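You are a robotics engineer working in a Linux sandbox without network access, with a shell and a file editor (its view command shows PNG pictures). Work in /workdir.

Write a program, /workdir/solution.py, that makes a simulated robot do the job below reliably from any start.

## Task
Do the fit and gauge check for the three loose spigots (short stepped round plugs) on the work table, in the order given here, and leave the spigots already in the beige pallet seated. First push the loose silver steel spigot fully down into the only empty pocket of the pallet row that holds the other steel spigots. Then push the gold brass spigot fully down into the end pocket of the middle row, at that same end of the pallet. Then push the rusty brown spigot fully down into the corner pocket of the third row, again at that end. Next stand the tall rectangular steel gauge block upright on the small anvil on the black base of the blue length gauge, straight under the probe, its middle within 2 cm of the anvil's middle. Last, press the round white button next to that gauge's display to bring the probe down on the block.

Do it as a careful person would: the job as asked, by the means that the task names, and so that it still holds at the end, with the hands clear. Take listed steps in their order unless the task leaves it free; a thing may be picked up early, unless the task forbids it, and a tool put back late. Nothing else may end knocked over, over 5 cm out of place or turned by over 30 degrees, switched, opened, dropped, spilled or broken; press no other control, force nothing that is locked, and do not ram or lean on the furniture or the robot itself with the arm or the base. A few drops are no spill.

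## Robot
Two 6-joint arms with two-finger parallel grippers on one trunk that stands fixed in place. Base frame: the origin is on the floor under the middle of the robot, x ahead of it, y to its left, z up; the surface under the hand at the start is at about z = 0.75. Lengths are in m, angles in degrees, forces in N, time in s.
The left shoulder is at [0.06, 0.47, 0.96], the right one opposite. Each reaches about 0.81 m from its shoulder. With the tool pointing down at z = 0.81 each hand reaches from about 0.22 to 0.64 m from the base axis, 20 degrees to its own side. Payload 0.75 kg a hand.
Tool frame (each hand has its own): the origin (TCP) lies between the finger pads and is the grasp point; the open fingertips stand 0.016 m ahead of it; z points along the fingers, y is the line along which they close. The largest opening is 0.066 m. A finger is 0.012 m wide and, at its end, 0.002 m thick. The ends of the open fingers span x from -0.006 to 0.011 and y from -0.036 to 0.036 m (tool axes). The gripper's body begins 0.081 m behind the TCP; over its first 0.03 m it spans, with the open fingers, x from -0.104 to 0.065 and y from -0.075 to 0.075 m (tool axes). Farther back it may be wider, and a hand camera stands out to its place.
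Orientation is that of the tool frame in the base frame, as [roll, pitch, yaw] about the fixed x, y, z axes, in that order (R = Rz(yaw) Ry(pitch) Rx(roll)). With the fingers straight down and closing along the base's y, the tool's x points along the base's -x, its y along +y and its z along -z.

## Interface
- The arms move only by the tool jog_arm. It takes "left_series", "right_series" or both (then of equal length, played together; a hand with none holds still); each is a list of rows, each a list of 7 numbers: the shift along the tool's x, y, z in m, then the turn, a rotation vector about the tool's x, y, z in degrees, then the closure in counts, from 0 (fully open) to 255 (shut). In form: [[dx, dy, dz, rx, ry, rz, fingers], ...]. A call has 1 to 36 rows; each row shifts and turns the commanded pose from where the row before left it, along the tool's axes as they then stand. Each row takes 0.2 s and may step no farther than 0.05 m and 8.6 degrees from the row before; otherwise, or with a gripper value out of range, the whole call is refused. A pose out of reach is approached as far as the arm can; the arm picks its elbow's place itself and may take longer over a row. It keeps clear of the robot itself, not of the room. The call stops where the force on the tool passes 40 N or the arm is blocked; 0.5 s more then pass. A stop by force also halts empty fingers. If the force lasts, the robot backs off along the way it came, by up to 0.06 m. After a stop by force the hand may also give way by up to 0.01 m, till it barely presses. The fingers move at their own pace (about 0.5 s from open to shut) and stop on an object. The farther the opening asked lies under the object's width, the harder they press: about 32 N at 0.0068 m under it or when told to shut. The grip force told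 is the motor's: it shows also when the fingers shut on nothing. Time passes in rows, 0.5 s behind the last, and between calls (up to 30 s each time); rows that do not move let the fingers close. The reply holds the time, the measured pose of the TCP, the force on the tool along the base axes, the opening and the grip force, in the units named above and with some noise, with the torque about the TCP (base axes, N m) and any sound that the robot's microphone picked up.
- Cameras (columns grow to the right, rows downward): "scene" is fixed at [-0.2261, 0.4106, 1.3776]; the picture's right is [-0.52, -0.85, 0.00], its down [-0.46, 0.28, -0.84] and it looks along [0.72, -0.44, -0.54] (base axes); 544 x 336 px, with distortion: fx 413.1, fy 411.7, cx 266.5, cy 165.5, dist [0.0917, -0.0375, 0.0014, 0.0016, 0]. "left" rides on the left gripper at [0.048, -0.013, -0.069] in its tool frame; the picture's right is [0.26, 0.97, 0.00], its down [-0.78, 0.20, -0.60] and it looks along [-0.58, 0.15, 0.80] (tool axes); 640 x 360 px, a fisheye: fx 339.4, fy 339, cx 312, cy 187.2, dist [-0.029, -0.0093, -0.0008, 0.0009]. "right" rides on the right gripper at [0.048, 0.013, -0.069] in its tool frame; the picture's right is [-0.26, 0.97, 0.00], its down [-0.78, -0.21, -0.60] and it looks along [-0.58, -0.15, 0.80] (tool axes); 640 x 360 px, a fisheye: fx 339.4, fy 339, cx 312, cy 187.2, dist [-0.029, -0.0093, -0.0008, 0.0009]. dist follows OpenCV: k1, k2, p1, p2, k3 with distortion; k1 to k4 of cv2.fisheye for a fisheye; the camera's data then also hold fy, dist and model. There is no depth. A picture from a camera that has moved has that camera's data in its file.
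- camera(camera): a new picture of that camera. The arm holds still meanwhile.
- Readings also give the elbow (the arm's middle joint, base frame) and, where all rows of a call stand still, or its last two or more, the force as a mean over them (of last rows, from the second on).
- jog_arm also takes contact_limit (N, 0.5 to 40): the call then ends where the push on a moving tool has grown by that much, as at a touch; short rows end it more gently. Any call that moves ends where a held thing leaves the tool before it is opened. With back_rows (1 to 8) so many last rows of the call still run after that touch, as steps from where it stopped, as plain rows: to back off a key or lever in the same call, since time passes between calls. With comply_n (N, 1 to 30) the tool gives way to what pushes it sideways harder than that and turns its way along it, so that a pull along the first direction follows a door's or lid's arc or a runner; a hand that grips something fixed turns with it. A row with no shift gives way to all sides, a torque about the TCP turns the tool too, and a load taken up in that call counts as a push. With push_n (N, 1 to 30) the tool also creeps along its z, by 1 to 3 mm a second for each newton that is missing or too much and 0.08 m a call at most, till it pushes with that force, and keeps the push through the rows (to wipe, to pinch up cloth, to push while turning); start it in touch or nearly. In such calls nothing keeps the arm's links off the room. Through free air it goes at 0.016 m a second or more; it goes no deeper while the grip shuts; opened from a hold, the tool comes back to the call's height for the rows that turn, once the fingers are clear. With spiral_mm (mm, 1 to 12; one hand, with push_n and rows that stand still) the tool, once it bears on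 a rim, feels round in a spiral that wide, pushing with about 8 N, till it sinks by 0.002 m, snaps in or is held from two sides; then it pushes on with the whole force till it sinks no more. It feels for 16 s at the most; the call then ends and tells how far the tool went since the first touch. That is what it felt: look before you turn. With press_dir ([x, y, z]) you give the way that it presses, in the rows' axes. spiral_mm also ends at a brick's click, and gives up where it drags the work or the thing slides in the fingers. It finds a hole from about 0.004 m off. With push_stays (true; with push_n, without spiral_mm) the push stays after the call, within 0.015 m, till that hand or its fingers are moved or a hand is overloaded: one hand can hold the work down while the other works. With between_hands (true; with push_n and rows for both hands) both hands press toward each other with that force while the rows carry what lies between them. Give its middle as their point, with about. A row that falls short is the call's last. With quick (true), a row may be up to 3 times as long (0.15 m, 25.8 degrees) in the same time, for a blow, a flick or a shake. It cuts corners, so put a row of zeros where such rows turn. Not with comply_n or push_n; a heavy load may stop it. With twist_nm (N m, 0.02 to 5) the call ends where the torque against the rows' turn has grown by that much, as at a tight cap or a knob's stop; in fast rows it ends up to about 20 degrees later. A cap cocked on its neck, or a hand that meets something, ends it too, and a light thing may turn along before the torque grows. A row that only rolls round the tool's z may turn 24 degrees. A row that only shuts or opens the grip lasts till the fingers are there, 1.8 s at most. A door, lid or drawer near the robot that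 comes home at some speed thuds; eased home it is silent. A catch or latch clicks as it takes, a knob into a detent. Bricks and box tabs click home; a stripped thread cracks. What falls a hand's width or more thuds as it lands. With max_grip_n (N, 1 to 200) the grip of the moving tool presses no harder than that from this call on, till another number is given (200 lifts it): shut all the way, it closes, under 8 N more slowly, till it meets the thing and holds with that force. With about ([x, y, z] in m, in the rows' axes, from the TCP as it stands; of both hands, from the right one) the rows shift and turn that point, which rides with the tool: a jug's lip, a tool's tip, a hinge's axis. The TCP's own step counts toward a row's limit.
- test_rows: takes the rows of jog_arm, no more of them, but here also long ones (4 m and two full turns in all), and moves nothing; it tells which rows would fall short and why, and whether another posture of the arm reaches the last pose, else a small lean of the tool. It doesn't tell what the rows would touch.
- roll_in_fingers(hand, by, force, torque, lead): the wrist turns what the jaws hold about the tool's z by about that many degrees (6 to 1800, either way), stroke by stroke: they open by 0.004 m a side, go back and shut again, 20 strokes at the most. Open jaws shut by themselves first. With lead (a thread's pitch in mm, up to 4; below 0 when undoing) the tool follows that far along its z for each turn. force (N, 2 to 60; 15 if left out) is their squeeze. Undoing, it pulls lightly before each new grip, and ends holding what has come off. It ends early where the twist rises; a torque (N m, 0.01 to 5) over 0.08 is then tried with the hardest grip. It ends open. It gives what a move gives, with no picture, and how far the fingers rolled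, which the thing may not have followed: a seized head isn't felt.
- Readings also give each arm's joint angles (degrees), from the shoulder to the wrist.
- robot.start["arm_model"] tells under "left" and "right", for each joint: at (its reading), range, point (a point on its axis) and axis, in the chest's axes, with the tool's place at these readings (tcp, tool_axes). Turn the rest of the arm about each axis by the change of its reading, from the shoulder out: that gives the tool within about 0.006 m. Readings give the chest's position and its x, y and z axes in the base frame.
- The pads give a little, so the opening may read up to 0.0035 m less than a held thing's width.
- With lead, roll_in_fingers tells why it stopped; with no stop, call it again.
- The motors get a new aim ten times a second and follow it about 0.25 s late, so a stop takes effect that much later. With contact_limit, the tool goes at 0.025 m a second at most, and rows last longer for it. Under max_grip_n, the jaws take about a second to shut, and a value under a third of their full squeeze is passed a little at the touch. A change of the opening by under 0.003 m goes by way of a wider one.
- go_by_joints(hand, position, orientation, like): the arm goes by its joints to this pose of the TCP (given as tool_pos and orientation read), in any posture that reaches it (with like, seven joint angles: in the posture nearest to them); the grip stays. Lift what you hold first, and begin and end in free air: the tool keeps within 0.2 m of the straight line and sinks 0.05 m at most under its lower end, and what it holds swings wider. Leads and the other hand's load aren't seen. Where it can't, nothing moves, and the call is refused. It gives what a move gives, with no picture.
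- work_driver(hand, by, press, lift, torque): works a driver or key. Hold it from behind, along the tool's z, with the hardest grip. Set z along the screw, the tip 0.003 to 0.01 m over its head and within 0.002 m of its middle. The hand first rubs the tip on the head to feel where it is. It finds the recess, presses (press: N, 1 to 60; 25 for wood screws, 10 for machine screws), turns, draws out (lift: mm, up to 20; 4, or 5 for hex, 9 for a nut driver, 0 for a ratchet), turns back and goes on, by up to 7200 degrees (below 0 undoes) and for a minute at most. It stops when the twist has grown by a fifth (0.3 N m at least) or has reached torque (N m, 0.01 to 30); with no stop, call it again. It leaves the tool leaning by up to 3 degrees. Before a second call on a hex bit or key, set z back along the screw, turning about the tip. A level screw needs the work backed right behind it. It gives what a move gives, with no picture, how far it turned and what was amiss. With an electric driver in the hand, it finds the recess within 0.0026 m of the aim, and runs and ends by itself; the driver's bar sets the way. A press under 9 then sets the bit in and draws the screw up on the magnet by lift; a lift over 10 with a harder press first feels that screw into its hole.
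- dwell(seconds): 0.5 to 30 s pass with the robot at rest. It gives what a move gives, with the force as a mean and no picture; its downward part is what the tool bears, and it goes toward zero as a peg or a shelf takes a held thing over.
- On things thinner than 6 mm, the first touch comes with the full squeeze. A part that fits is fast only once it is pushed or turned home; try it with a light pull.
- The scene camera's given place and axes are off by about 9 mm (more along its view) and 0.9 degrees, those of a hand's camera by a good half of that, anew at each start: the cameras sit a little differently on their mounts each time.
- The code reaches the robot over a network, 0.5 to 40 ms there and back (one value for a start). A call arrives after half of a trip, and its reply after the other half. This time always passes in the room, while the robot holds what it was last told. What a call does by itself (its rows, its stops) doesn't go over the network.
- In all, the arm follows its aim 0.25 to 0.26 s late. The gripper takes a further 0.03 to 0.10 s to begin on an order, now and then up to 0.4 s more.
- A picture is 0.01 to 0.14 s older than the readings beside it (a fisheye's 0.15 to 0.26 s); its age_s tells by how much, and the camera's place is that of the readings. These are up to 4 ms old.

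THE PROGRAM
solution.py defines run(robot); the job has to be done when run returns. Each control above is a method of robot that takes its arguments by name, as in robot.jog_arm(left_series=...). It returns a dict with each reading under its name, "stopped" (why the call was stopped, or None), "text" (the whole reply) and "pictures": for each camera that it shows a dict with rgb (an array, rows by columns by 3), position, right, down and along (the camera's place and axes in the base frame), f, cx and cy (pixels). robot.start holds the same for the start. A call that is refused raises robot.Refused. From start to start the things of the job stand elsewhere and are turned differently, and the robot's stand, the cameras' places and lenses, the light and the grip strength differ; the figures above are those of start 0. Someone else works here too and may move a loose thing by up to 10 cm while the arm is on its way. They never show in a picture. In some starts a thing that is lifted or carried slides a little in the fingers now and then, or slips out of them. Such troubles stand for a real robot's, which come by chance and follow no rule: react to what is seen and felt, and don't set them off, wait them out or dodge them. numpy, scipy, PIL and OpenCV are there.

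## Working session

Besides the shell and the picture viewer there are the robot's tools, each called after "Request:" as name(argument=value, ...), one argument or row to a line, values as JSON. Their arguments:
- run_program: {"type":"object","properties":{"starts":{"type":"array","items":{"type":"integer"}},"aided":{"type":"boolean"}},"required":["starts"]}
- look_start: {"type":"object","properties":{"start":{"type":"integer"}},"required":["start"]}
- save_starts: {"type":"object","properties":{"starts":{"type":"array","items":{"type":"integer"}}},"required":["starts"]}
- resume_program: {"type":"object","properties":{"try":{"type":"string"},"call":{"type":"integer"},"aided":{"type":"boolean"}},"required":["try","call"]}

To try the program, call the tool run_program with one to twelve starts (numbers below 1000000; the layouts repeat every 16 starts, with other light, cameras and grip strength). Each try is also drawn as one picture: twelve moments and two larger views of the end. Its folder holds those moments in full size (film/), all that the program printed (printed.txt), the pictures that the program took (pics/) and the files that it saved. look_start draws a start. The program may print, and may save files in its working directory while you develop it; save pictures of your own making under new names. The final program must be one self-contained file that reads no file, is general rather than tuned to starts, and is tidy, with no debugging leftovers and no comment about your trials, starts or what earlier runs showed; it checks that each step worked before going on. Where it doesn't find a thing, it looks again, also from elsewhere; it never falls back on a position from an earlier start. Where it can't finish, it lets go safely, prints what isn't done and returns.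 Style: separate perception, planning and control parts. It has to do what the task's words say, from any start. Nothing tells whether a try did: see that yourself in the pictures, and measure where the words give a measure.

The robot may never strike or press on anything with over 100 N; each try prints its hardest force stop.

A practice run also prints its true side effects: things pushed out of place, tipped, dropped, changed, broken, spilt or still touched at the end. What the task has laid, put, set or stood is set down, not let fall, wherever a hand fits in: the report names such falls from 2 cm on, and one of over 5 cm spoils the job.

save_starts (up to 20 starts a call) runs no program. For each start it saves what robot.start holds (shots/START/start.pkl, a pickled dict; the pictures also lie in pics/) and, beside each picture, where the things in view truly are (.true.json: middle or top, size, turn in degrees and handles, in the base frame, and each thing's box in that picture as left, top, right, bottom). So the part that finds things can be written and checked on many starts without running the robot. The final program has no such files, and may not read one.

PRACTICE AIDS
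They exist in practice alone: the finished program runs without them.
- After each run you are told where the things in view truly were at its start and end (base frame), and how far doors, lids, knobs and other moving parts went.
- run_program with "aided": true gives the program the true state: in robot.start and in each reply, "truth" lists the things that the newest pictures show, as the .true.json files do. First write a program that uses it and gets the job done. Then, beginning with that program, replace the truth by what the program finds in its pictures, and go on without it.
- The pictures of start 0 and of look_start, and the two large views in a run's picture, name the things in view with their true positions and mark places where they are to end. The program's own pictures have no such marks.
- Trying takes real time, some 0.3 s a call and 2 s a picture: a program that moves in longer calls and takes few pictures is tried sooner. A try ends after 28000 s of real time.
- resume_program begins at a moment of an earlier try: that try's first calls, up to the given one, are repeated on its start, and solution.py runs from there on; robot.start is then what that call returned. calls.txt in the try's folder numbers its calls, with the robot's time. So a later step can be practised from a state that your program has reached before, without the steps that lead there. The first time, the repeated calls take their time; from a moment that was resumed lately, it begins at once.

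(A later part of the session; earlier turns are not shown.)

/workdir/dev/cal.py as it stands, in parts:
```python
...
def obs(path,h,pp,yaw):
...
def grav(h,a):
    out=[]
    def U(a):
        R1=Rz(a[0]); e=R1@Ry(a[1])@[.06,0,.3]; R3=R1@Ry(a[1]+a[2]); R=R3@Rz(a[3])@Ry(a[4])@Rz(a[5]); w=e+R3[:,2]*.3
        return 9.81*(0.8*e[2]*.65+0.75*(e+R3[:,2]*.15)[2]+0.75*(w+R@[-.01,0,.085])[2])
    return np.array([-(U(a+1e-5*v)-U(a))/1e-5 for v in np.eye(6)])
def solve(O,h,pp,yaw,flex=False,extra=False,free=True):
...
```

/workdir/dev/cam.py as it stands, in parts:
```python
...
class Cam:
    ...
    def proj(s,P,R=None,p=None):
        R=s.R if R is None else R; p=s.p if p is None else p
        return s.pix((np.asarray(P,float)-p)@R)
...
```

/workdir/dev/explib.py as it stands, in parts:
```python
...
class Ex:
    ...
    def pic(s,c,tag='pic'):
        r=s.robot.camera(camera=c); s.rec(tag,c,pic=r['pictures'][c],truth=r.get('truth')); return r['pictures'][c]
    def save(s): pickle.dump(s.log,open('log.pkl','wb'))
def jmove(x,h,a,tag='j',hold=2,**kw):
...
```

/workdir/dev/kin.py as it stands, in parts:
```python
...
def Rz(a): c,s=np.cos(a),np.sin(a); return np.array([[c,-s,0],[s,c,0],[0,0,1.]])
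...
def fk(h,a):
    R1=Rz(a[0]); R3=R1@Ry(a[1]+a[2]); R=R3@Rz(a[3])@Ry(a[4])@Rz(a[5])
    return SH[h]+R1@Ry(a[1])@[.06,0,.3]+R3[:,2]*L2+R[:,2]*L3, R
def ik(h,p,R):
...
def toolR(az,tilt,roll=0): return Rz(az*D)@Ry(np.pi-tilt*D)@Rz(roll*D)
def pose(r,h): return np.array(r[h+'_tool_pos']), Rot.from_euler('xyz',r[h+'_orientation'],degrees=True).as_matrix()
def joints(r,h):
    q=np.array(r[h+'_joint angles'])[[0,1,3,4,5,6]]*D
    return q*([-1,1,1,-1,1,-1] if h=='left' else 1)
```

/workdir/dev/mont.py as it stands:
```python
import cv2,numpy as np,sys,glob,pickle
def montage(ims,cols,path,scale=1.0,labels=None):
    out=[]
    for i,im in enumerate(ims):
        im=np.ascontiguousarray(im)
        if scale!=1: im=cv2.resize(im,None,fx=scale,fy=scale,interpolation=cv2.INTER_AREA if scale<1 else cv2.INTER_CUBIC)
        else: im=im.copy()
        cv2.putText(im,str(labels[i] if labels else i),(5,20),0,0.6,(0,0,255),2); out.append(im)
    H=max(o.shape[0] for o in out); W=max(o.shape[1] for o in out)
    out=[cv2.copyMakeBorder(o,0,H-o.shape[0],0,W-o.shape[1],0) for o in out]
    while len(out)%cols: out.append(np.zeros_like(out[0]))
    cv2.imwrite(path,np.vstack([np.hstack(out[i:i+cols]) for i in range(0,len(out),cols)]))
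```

```bash
cd /workdir/dev; cat > c2.py <<'E'
from cal import *
from mont import *
S={'../runs/006_start10/log.pkl':('right',[.385,.03,.78]),'../runs/006_start11/log.pkl':('left',[.435,.467,.78])}
X={}
for path,(h,pp) in S.items():
    pp=np.array(pp); O=obs(path,h,pp,0); print([(o['i'],int(o['n'])) for o in O])
    x,e=solve(O,h,pp,0,False,free=False); X[path]=x; x,e=solve(O,h,pp,0,True,free=False); print(np.round(e*np.r_[[1e3]*3,[1/D]*3],1).T)
pickle.dump(X,open('X.pkl','wb'))
L=pickle.load(open('../runs/006_start10/log.pkl','rb')); P=[l for l in L if 'pic' in l and l['hand']=='right']; Sc=[l for l in L if 'pic' in l and l['hand']=='scene']
ids=[5,14,15,21,22,23]
montage([P[i]['pic']['rgb'][:,:,::-1] for i in ids]+[cv2.resize(s['pic']['rgb'][:,:,::-1],(583,360)) for s in Sc],3,'../v/a.png',labels=ids+['s']*3)
E
python3 c2.py
```

```text
[(2, 425), (3, 300), (4, 258), (5, 307), (6, 335), (7, 228), (8, 232), (16, 84), (19, 346), (20, 204), (21, 82), (24, 354), (25, 359), (26, 366), (27, 364), (28, 368), (29, 369), (30, 352)]
n 18 cost 131.7 dq [ 0.13  0.13 -0.24  1.04 -1.35 -0.84] +- [0.05 0.05 0.05 0.04 0.03 1.33] 
  mount [ -0.4   2.3 -10.1] [-0.32 -0.04 -1.4 ] pal 0.5 [2.4 3.5 0. ] flex [0. 0. 0. 0. 0. 0.] rms [0.91 1.02 0.84 0.13 0.13 0.08]
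n 18 cost 113.3 dq [ 0.17 -0.39 -0.46  0.91 -1.34 -0.77] +- [0.05 0.11 0.22 0.05 0.06 1.33] 
  mount [ -0.4   2.5 -10.7] [-0.32 -0.06 -1.33] pal 0.48 [2.2 3.2 0.5] flex [ 0.    0.08  0.09 -0.19 -0.3   0.61] rms [1.05 0.95 0.7  0.12 0.12 0.07]
[[ 0.1 -0.1  0.3  0.2 -0.2  1.7  0.4  3.9  0.3  0.4  0.3 -0.3 -0.4 -0.3
  -0.3 -0.3 -0.4 -0.3]
 [ 0.2 -0.3 -1.2  0.2  0.8  0.9  0.1 -3.6  0.2 -0.3 -0.4 -0.1  0.1 -0.2
  -0.2 -0.2 -0.   0. ]
 [ 0.1 -0.3 -0.2 -0.3 -0.2 -0.1  0.4  2.6 -0.4  0.1  1.1  0.2 -0.1 -0.1
   0.   0.1 -0.1  0. ]
 [-0.  -0.1 -0.3  0.   0.1  0.2  0.1 -0.1  0.2  0.  -0.1 -0.1 -0.  -0.
  -0.1 -0.  -0.  -0. ]
 [ 0.  -0.1 -0.1  0.   0.  -0.4  0.  -0.  -0.2 -0.1 -0.1  0.1  0.1  0.1
   0.1  0.1  0.1  0.1]
 [ 0.1  0.1  0.  -0.   0.  -0.  -0.2 -0.1  0.1  0.1 -0.1  0.  -0.  -0.
  -0.  -0.  -0.   0. ]]
[(0, 219), (1, 90), (2, 324), (3, 366), (4, 257), (5, 228), (6, 222), (7, 277), (8, 164), (9, 179), (10, 251), (11, 98), (12, 279), (13, 91), (16, 318), (17, 258), (26, 59), (27, 69), (28, 83), (29, 165)]
n 20 cost 218.6 dq [ 0.01 -0.01  0.01  0.04  0.07 -0.56] +- [0.08 0.05 0.05 0.03 0.03 1.32] 
  mount [ 6.1 -3.9 -7.6] [ 0.54 -0.17  0.06] pal 0.02 [ 0.9 -0.   0.3] flex [0. 0. 0. 0. 0. 0.] rms [1.67 0.91 2.3  0.34 0.51 0.18]
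n 20 cost 212.3 dq [ 0.04  0.07  0.15  0.01  0.15 -0.53] +- [0.08 0.1  0.13 0.03 0.04 1.32] 
  mount [ 6.1 -3.8 -8. ] [ 0.55 -0.15  0.05] pal 0.05 [ 1.1 -0.   0.5] flex [-0.    0.   -0.08 -0.31 -0.39 -0.37] rms [1.64 0.9  2.29 0.33 0.51 0.18]
[[ 0.4  1.1 -0.5 -0.2 -0.1 -0.2  0.6  0.2  0.3 -0.1 -0.  -0.2 -0.2 -0.5
   0.1  0.2 -7.  -0.6 -1.  -0.9]
 [ 1.3 -1.2  0.3 -0.7  0.1  1.3 -1.1  0.8  1.1 -0.1  0.1  0.7  0.6  0.7
   0.6 -0.  -1.4 -1.2 -1.1 -1.1]
 [ 0.5  1.  -0.6 -0.1 -0.3  0.4 -0.2 -0.1  0.7 -0.3 -0.6  0.5  0.5  1.6
   0.1  0.7 -9.9  0.2 -0.2 -0.2]
 [ 0.2 -0.2  0.1 -0.2  0.   0.4 -0.3  0.2  0.4  0.  -0.   0.3  0.1  0.3
   0.   0.1 -1.1 -0.3 -0.3 -0.3]
 [-0.  -0.1  0.1  0.  -0.   0.1 -0.1 -0.1 -0.1  0.  -0.1  0.1  0.1  0.2
   0.1  0.1  2.2  0.1  0.1  0.1]
 [-0.1  0.1 -0.2  0.1  0.   0.1  0.   0.3  0.1 -0.1 -0.1 -0.1 -0.1 -0.
  -0.2 -0.1  0.7 -0.  -0.  -0. ]]
```

View /workdir/v/a.png

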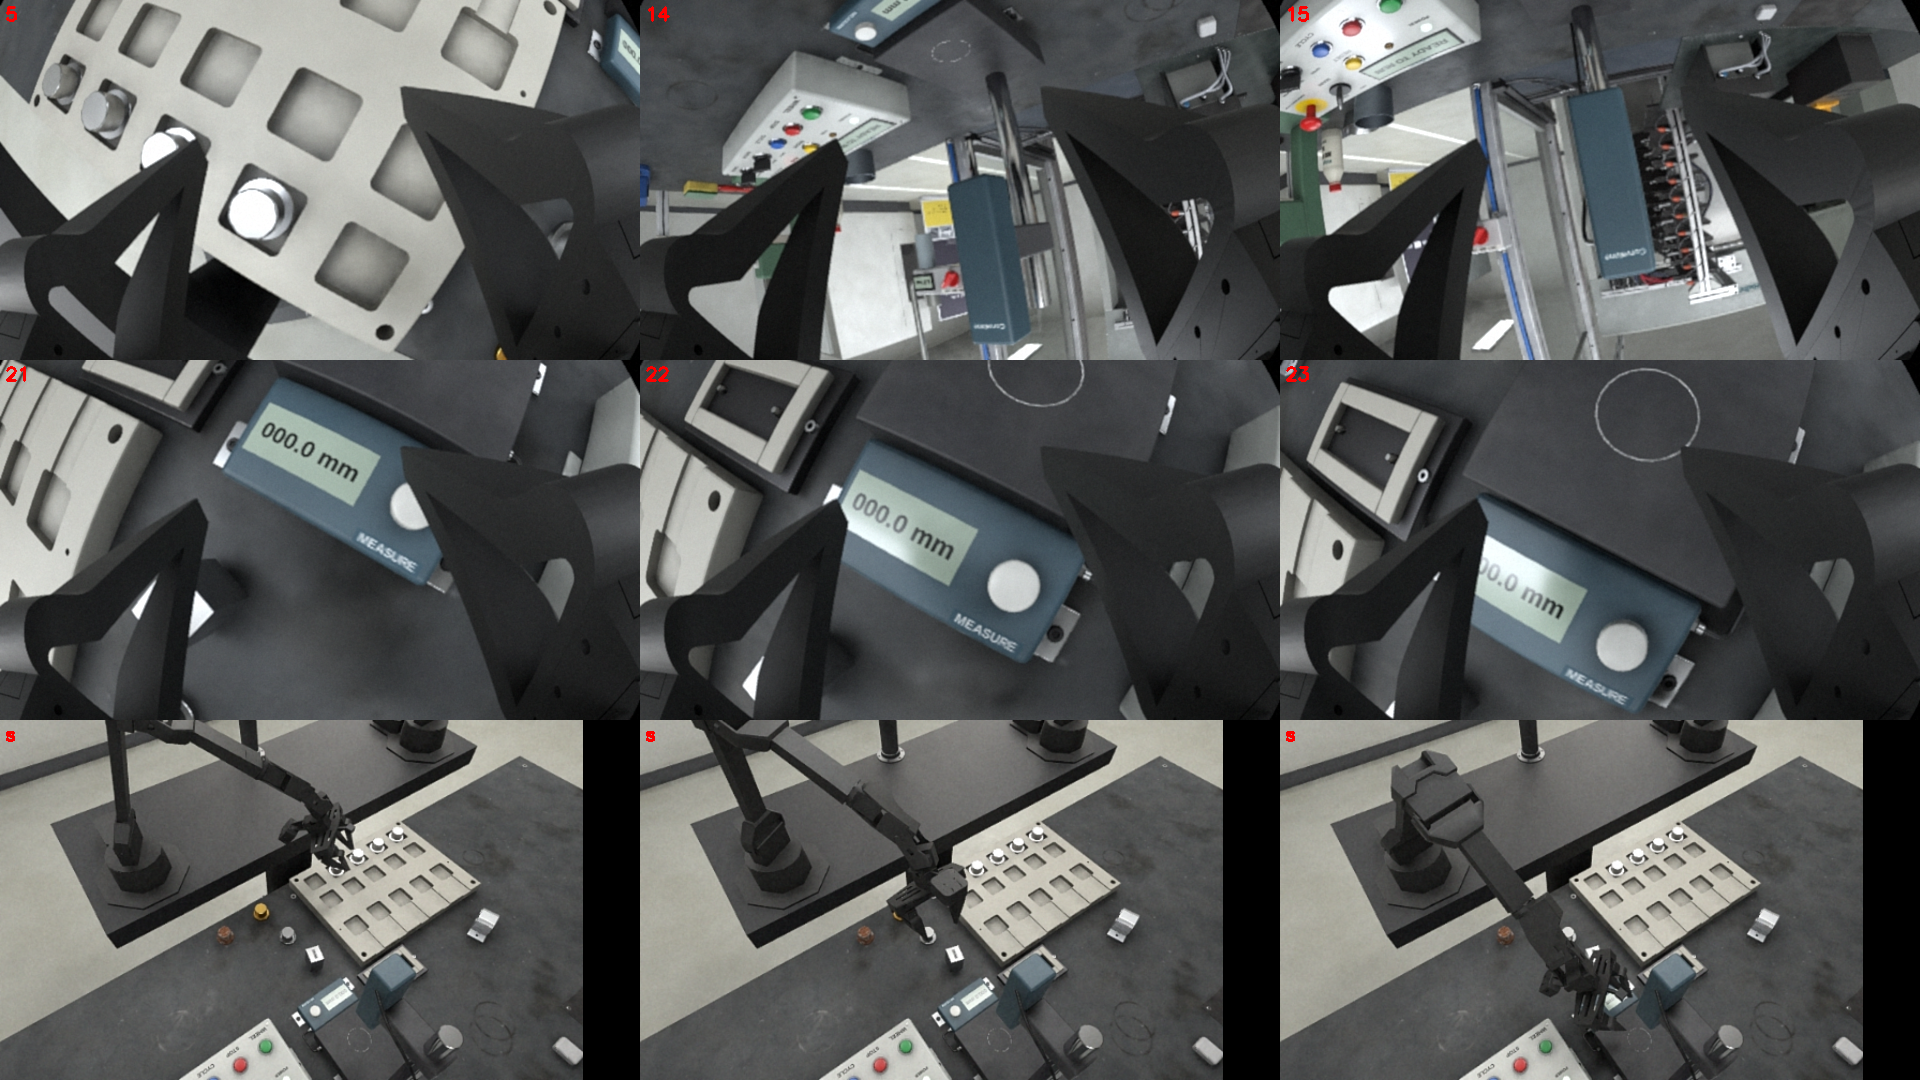

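```bash
cd /workdir/dev; cat > geo.py <<'E'
from cal import *
from mont import *
X=pickle.load(open('X.pkl','rb'))
def views(path,h,x):
    L=pickle.load(open(path,'rb')); V=[]
    for l in L:
        if 'pic' in l and l['hand']==h:
            c=Cam(l['pic']); tp,tR=pose(l['r'],h); a=ik(h,tp,tR)
            if a is None: a=joints(l['r'],h)
            p,R=fk(h,a+x[:6]); cp=tR.T@(c.p-tp); cR=tR.T@c.R
            c.p=p+R@(cp+x[6:9]); c.R=R@Rot.from_rotvec(x[9:12]).as_matrix()@cR; c.tool=(p,R); c.r=l['r']; V.append(c)
    return V
def box(lo,hi):
    E=[]
    for ax in range(3):
        o=[k for k in range(3) if k!=ax]
        for a in (lo,hi):
            for b in (lo,hi):
                P=np.zeros((20,3)); P[:,ax]=np.linspace(lo[ax],hi[ax],20); P[:,o[0]]=a[o[0]]; P[:,o[1]]=b[o[1]]; E.append(P)
    return E
def circ(c,r): t=np.linspace(0,2*np.pi,40); return [np.array(c)+r*np.c_[np.cos(t),np.sin(t),0*t]]
def over(c,E,org,S=1.5,R=np.eye(3),col=(0,0,255)):
    im=cv2.resize(np.clip((c.rgb[:,:,::-1]/255.)**.7*255,0,255).astype(np.uint8),None,fx=S,fy=S,interpolation=cv2.INTER_CUBIC)
    for P in E:
        W=P@R.T+org
        if (((W-c.p)@c.R)[:,2]<.01).any(): continue
        uv=(c.proj(W)+.5)*S-.5; cv2.polylines(im,[np.round(uv*16).astype(np.int32)],False,col,1,cv2.LINE_AA,4)
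    return im
def tri(obs):
    A=np.zeros((3,3)); b=np.zeros(3)
    for c,uv in obs:
        d=c.R@c.ray(np.array(uv,float)); M=np.eye(3)-np.outer(d,d); A+=M; b+=M@c.p
    P=np.linalg.solve(A,b); return P,[np.round(c.proj(P)-uv,1) for c,uv in obs]
if __name__=='__main__':
    path='../runs/006_start10/log.pkl'; V=views(path,'right',X[path]); org=np.array([.65,-.285,0])
    E=circ([0,0,.785],.016)+circ([-.094,-.035,.781],.01)+box([-.06,-.055,.75],[.12,.055,.785])+box([-.12,-.055,.75],[-.065,.055,.775])+box([-.02,-.02,.98],[.02,.02,1.11])+box([-.002,-.002,.945],[.002,.002,.98])+circ([.09,0,.785],.014)+circ([.09,0,1.1],.014)
    ids=[12,13,14,15,16,22]
    montage([over(V[i],E,org) for i in ids],2,'../v/a.png',labels=ids)
E
python3 geo.py
```

```text
(no output)
```

View /workdir/v/a.png

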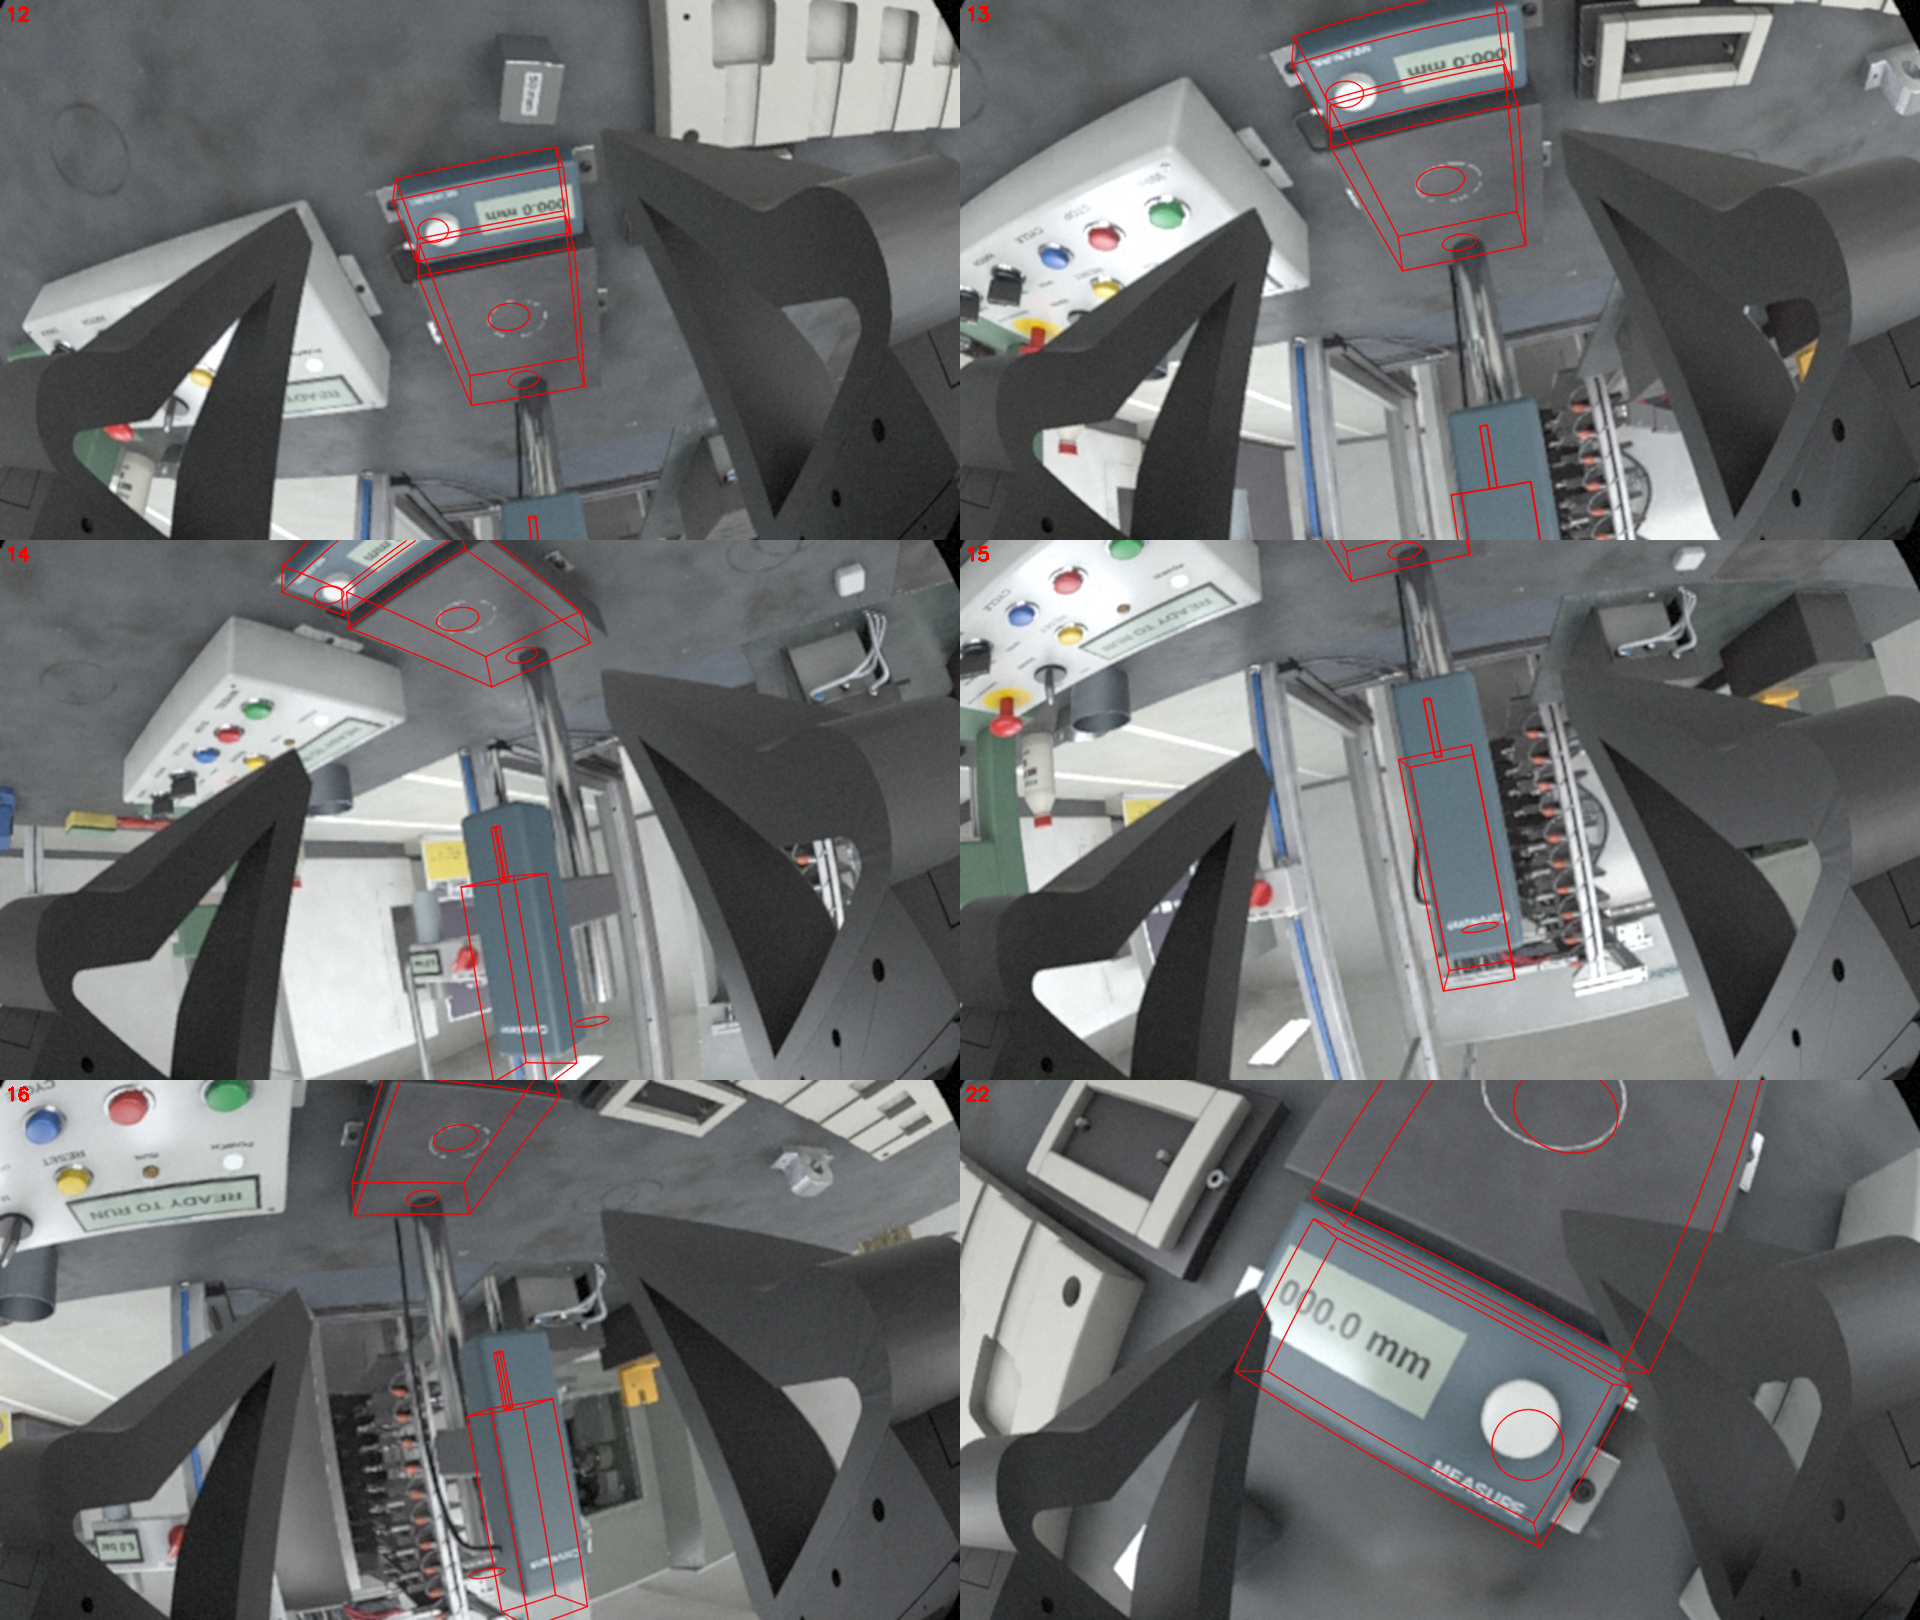

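```bash
cd /workdir/dev; cat > g2.py <<'E'
from geo import *
path='../runs/006_start10/log.pkl'; V=views(path,'right',X[path])
def T(*a): 
    P,e=tri([(V[i],((u+.5)/1.5-.5,(v+.5)/1.5-.5)) for i,u,v in a]); print(np.round(P-org,4),np.abs(e).max()); return P
org=np.array([.65,-.285,0])
T((12,518,318),(13,488,182),(14,467,78),(16,461,60))
T((12,441,234),(13,396,97),(14,337,58),(22,560,339))
print('probe'); T((14,487,205),(16,492,197))
print('headbot'); T((14,463,275),(16,497,252),(15,433,145),(13,490,411))
T((14,505,263),(16,547,253),(15,512,133),(13,573,398))
print('headtop'); T((14,498,510),(16,530,516),(15,487,422))
print('col'); T((14,537,122),(16,429,124),(13,507,251),(12,531,386))
org=np.array([.6535,-.2805,0]); Rg=Rz(.5*D)
E=circ([0,0,.785],.02)+circ([-.094,-.035,.781],.011)+box([-.06,-.06,.75],[.12,.06,.785])+box([-.122,-.06,.75],[-.066,.06,.772])+box([-.02,-.02,.93],[.02,.02,1.08])+box([-.002,-.002,.895],[.002,.002,.93])
ims=[]
for i in [19,20,21,22]:
    ims.append(V[i].top(org[0]-.06,org[1],450,400,.0004,.772,.5*D)[:,:,::-1])
for i in [12,17,23,20]:
    ims.append(V[i].top(org[0]-.03,org[1],450,400,.0004,.785,.5*D)[:,:,::-1])
montage(ims,4,'../v/a.png')
E
python3 g2.py
```

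```text
[0.0039 0.0059 0.7847] 1.2
[-0.0898 -0.0302  0.7828] 3.5
probe
[-8.000e-04  6.200e-03  8.934e-01] 2.7
headbot
[-0.0215 -0.0117  0.9376] 3.6
[-0.0216  0.0269  0.9397] 2.9
headtop
[-0.0166 -0.015   1.0918] 3.3
col
[0.0989 0.0067 0.7894] 2.1
```

View /workdir/v/a.png

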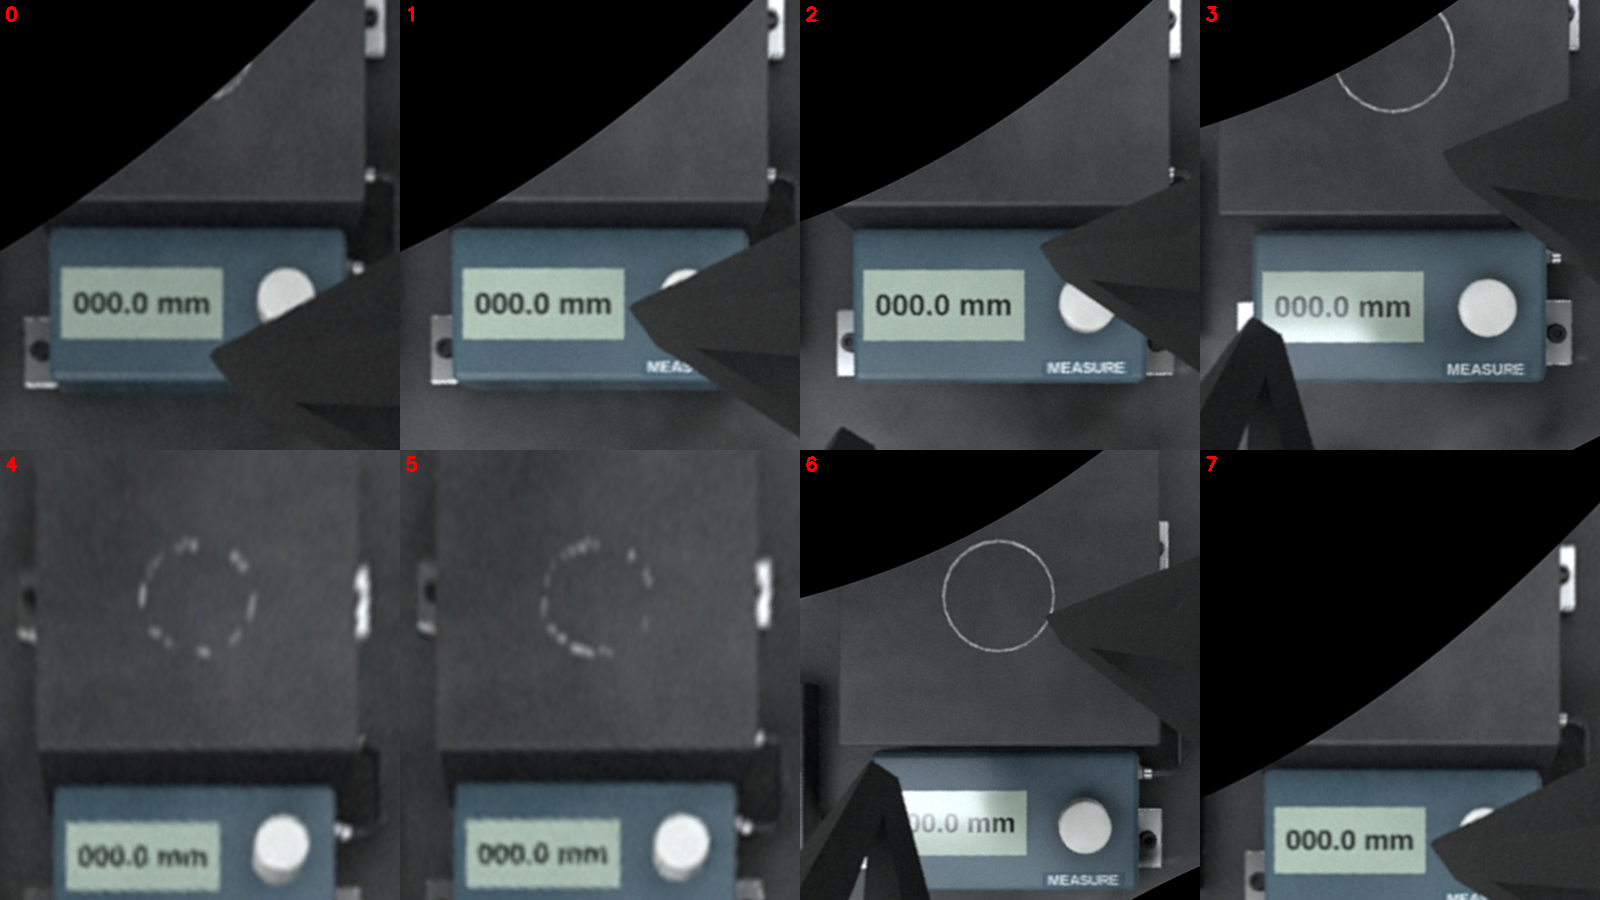

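```bash
cd /workdir/dev; cat > e4.py <<'E'
def run(robot):
    x=Ex(robot)
    jmove(x,'right',ik('right',np.array([.33,-.3,1.05]),toolR(30,10)))
    jmove(x,'left',ik('left',np.array([.33,.13,.98]),toolR(0,0)))
    a=ik('right',np.array([.35,-.08,1.1]),toolR(95,45)); print(np.round(a/D)); jmove(x,'right',a)
    for az in [0,45,90,0,-45,-90,-135,-180]:
        jmove(x,'left',ik('left',np.array([.33,.13,.98]),toolR(az,0))); x.pic('right'); x.pic('scene')
    x.save()
E
cat kin.py explib.py e4.py > ../solution.py
```

```text
(no output)
```

Request:
run_program(
  starts=[7],
  aided=true,
)

```text
start 7: the program ran to its end; ended at 24 s after 27 calls; force stops 0; side effects: none; picture: runs/007_start7/film.png
truly, at the start (base frame, m): steel spigot middle [0.383, -0.138, 0.765], turned 65.0 degrees; fifth front pallet pocket top [0.285, -0.011, 0.767], turned -90.0 degrees; brass spigot middle [0.306, -0.112, 0.765], turned -91.0 degrees; fifth middle pallet pocket top [0.353, -0.011, 0.767], turned -90.0 degrees; rusty spigot middle [0.257, -0.185, 0.765], turned 60.0 degrees; fifth back pallet pocket top [0.447, -0.011, 0.767], turned -90.0 degrees; gauge block middle [0.296, -0.319, 0.775], turned -128.0 degrees; gauge anvil top [0.65, -0.285, 0.785], turned -90.0 degrees; white measure button middle [0.556, -0.32, 0.776], slid to -0.0 (shut 0.0, open 0.004); steel spigot middle [0.285, 0.061, 0.783], turned -90.0 degrees; steel spigot middle [0.285, 0.133, 0.783], turned -90.0 degrees; parts pallet middle [0.385, 0.133, 0.765], turned -90.0 degrees; steel spigot middle [0.285, 0.205, 0.783], turned -90.0 degrees; green wheel button middle [0.565, -0.445, 0.814], slid to -0.0 (shut 0.0, open 0.004); gauge probe middle [0.65, -0.285,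 0.975], slid to 0.0 (shut 0.0, open 0.11); red stop button middle [0.565, -0.5, 0.814], slid to -0.0 (shut 0.0, open 0.004)
truly, at the end (base frame, m): steel spigot middle [0.383, -0.138, 0.765], turned 65.0 degrees; fifth front pallet pocket top [0.285, -0.011, 0.767], turned -90.0 degrees; brass spigot middle [0.306, -0.112, 0.765], turned -91.0 degrees; fifth middle pallet pocket top [0.353, -0.011, 0.767], turned -90.0 degrees; rusty spigot middle [0.257, -0.185, 0.765], turned 60.0 degrees; fifth back pallet pocket top [0.447, -0.011, 0.767], turned -90.0 degrees; gauge block middle [0.296, -0.319, 0.775], turned -128.0 degrees; gauge anvil top [0.65, -0.285, 0.785], turned -90.0 degrees; white measure button middle [0.556, -0.32, 0.776], slid to -0.0 (shut 0.0, open 0.004); steel spigot middle [0.285, 0.133, 0.783], turned -90.0 degrees; steel spigot middle [0.285, 0.061, 0.783], turned -90.0 degrees; steel spigot middle [0.285, 0.205, 0.783], turned -90.0 degrees; parts pallet middle [0.385, 0.133, 0.765], turned -90.0 degrees; steel spigot middle [0.285, 0.277, 0.783], turned -90.0 degrees; second table drawer middle [0.37, 0.073, 0.63], slid to 0.0 (shut 0.0, open 0.34); aluminium bearing housing middle [0.61, 0.243, 0.775], turned -72.0 degrees
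truly, parts that move: white measure button slides from 0 (shut) to 4 (open) mm: -0 at the start, -0 to -0 on the way, -0 at the end; green wheel button slides from 0 (shut) to 4 (open) mm: -0 at the start, -0 to -0 on the way, -0 at the end; gauge probe slides from 0 (shut) to 110 (open) mm: 0 at the start, 0 to 0 on the way, 0 at the end; red stop button slides from 0 (shut) to 4 (open) mm: -0 at the start, -0 to -0 on the way, -0 at the end; second table drawer slides from 0 (shut) to 340 (open) mm: 0 at the start, 0 to 0 on the way, 0 at the end
[ 39.   6.  86.  40.  65. -65.]
```

```bash
cd /workdir/dev; cat > g3.py <<'E'
from geo import *
import glob
path=glob.glob('../runs/007*/log.pkl')[0]
L=[l for l in pickle.load(open(path,'rb')) if 'pic' in l and l['hand']=='right']
ims=[]
for i in [0,2,5,7]:
    c=Cam(L[i]['pic']); p,R=pose(L[i]['r'],'left')
    d=R.T@(p-c.p); ax=0 if abs(d[1])>abs(d[0]) else 1
    j,k=np.meshgrid(np.arange(560),np.arange(560)); P=np.zeros((560,560,3)); P[...,ax]=(j-280)*.0005; P[...,2]=(k-480)*.0005
    uv=c.proj(P@R.T+p).astype(np.float32); im=cv2.remap(np.clip((c.rgb[:,:,::-1]/255.)**.55*255,0,255).astype(np.uint8),uv[...,0],uv[...,1],cv2.INTER_CUBIC)
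    for t in range(0,560,40):
        for s in range(0,560,40): cv2.circle(im,(t,s),1,(0,0,255),-1)
    cv2.circle(im,(280,480),3,(0,255,0),-1); ims.append(im); print(i,ax,np.round(R.T@(c.p-p),3))
montage(ims,2,'../v/a.png')
E
python3 g3.py
```

```text
0 0 [-0.014 -0.294 -0.147]
2 1 [ 0.293 -0.016 -0.146]
5 1 [-0.293  0.014 -0.142]
7 0 [ 0.013  0.293 -0.142]
```

View /workdir/v/a.png

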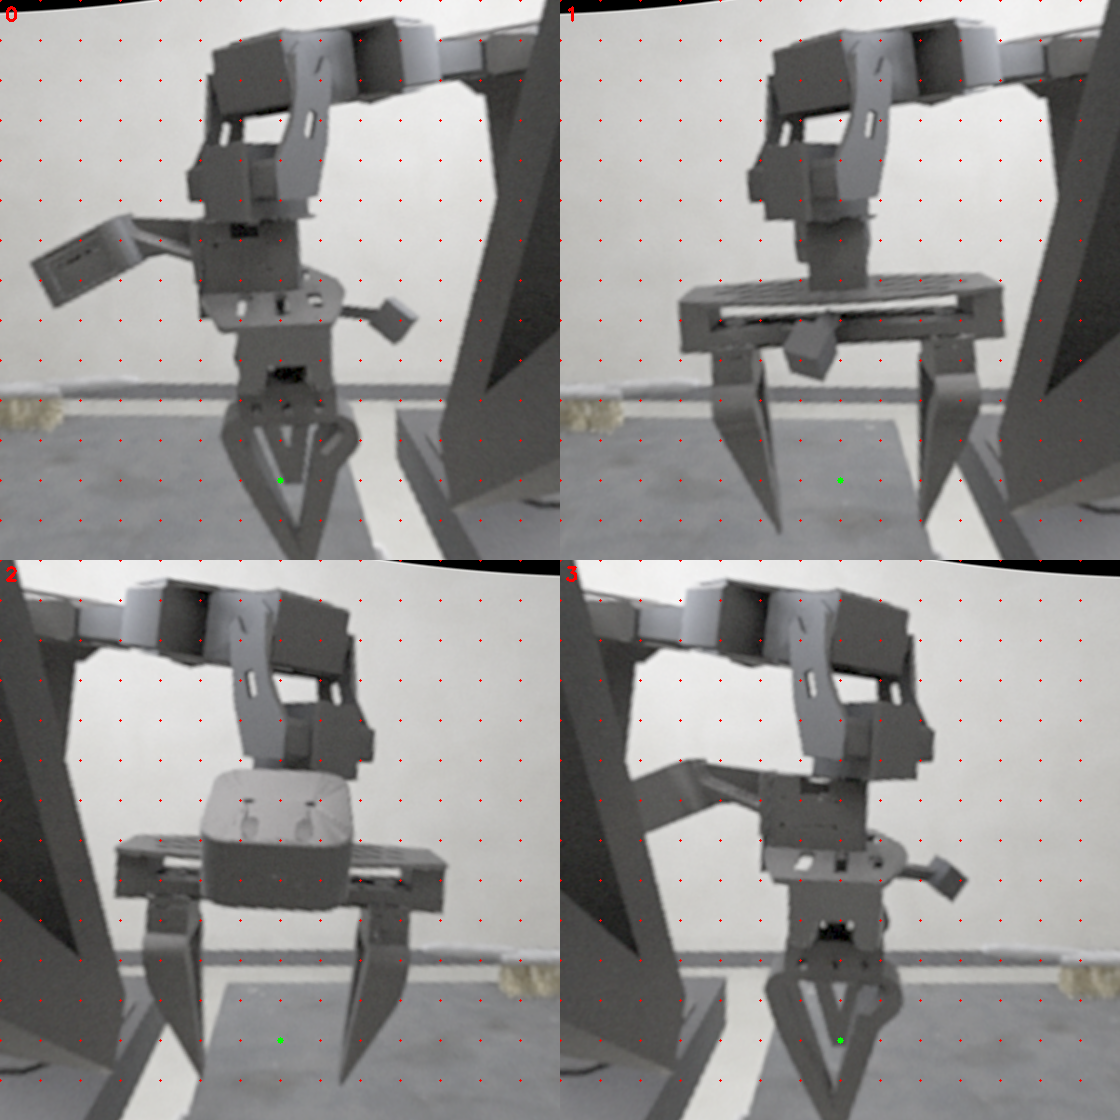

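```bash
cd /workdir/dev; cat > g4.py <<'E'
from geo import *
path='../runs/004_start0/log.pkl'; pp=np.array([.43,.426,.78]); O=obs(path,'left',pp,-1); x,e=solve(O,'left',pp,-1,False,free=False)
X[path]=x; pickle.dump(X,open('X.pkl','wb'))
V=views(path,'left',x)
def crop(c,E,org,S=4,w=80,R=np.eye(3)):
    im=over(c,E,org,S,R); u,v=(c.proj(org+[0,0,.018])*S).astype(int); u=np.clip(u,w*S,640*S-w*S); v=np.clip(v,w*S,360*S-w*S)
    return im[v-w*S:v+w*S,u-w*S:u+w*S]
E=circ([0,0,0],.02)+circ([0,0,.006],.02)+circ([0,0,.03],.015)
ims=[]
for i,p in [(12,(.343,.148)),(4,(.343,.148)),(18,(.406,.104)),(15,(.478,.162))]:
    ims.append(crop(V[i],E,np.array([*p,.75]),3,70))
ims.append(V[17].top(.329,.036,420,420,.00015,.80,-71*D)[:,:,::-1]); ims.append(V[18].top(.329,.036,420,420,.00015,.80,-71*D)[:,:,::-1])
ims.append(V[12].top(.343,.148,420,420,.00015,.78,0)[:,:,::-1]); ims.append(V[15].top(.478,.162,420,420,.00015,.78,0)[:,:,::-1])
montage(ims,4,'../v/a.png')
# finger planes
ims=[]
for path,h,i in [('../runs/006_start10/log.pkl','right',8),('../runs/006_start11/log.pkl','left',9),('../runs/004_start0/log.pkl','left',8)]:
    c=views(path,h,X[path])[i]; p,R=c.tool
    for y in (-.033,.033):
        j,k=np.meshgrid(np.arange(300),np.arange(400)); P=np.stack([(j-150)*.0002,0*j+y,(k-280)*.0002],-1)
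        uv=c.proj(P@R.T+p).astype(np.float32); im=cv2.remap(np.clip((c.rgb[:,:,::-1]/255.)**.5*255,0,255).astype(np.uint8),uv[...,0],uv[...,1],cv2.INTER_CUBIC)
        for t in range(0,300,50):
            for s in range(30,400,50): cv2.circle(im,(t,s),1,(0,0,255),-1)
        cv2.circle(im,(150,280),3,(0,255,0),-1); ims.append(im)
montage(ims,6,'../v/b.png')
E
python3 g4.py
```

```text
n 17 cost 84.5 dq [ 0.98 -0.23  0.02 -2.22  0.65  2.12] +- [0.08 0.04 0.05 0.04 0.06 1.34] 
  mount [-2.1  1.8  2.2] [-0.16 -0.14  1.15] pal -0.09 [-0.6  0.1  1. ] flex [0. 0. 0. 0. 0. 0.] rms [0.22 0.9  0.93 0.3  0.11 0.09]
```

View /workdir/v/a.png

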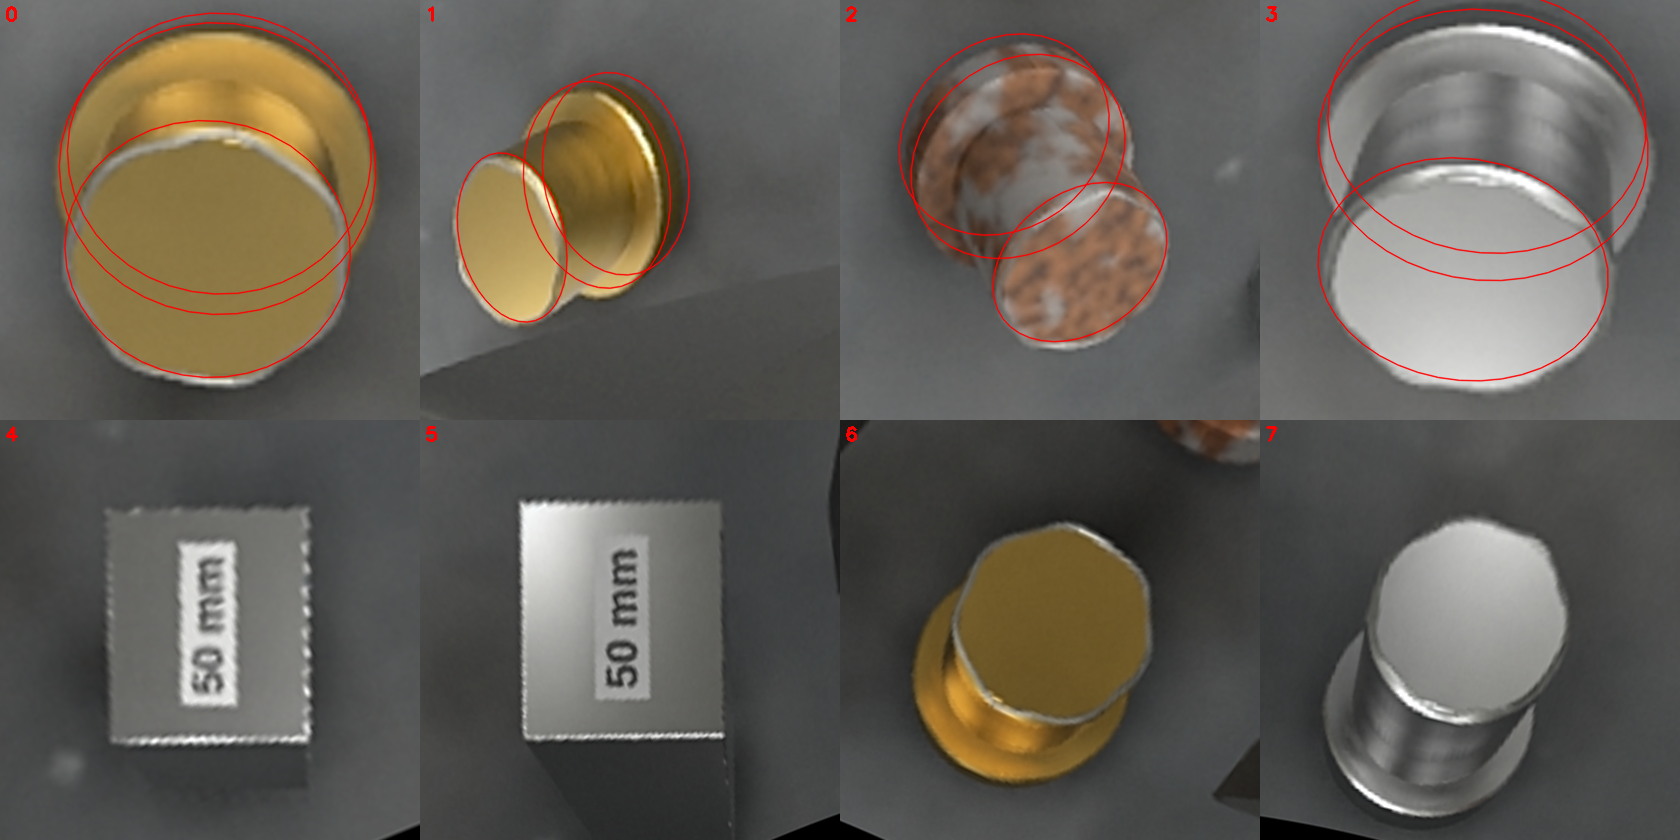

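View /workdir/v/b.png

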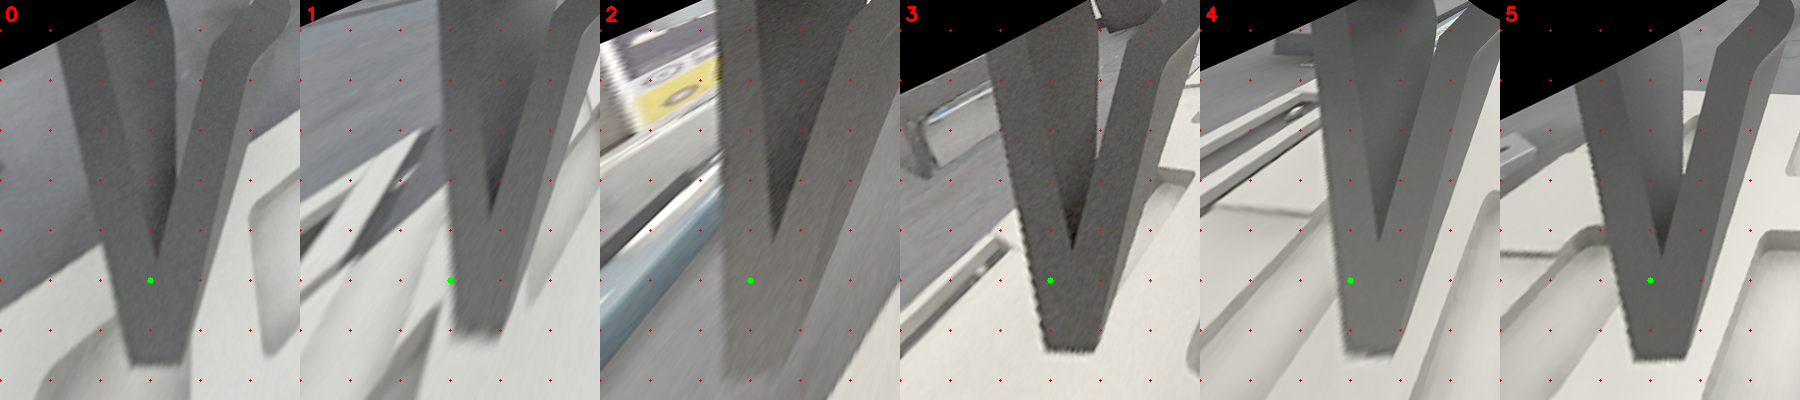

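```bash
cd /workdir/dev; cat > g5.py <<'E'
from geo import *
E=box([-.15,-.6,.795],[.18,.6,.833])
ims=[]
for s in [10,3,9,11]:
    c=Cam(pickle.load(open(f'../shots/{s}/start.pkl','rb'))['pictures']['scene']); an={10:(.65,-.285),3:(.65,-.285),9:(.7,.265),11:(.7,.165)}[s]
    EE=E+[P+[*an,0] for P in box([-.125,-.43,.75],[.035,-.125,.81])]
    ims.append(over(c,EE,np.zeros(3),1.4))
montage(ims,2,'../v/a.png')
E
python3 g5.py
cat > fr2.py <<'E'
from cal import *
for path,h in [('../runs/006_start10/log.pkl','right'),('../runs/006_start11/log.pkl','left')]:
    M=[l for l in pickle.load(open(path,'rb')) if l['tag']=='j' and l['hand']==h]
    C=np.array([ik(h,*l['cmd'][h]) for l in M]); Q=np.array([ik(h,*pose(l['r'],h)) for l in M]); G=np.array([grav(h,a) for a in C])[1:]
    d=np.diff(C,axis=0)/D; E=((C-Q)/D)[1:]
    for j in range(6):
        k=abs(d[:,j])>2.5; s=np.sign(d[k,j]); A=np.c_[np.ones(k.sum()),s]
        if j==1: A=np.c_[A,G[k,1]-6,s*(G[k,1]-6)]
        x=np.linalg.lstsq(A,E[k,j],rcond=None)[0]; print(h,j,k.sum(),np.round(x,2),np.std(A@x-E[k,j]).round(2))
E
python3 fr2.py
```

```text
right 0 15 [0.09 0.19] 0.14
right 1 16 [-1.25  1.05 -0.17  0.05] 0.12
right 2 21 [-0.25  0.44] 0.17
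right 3 19 [-0.04  0.28] 0.38
right 4 17 [-0.09  0.22] 0.23
right 5 24 [0.06 0.18] 0.37
left 0 17 [-0.07  0.22] 0.12
left 1 18 [-1.07  1.13 -0.11  0.11] 0.2
left 2 21 [-0.58  0.5 ] 0.43
left 3 18 [0.05 0.28] 0.37
left 4 19 [0.09 0.3 ] 0.32
left 5 22 [-0.1   0.39] 0.42
```

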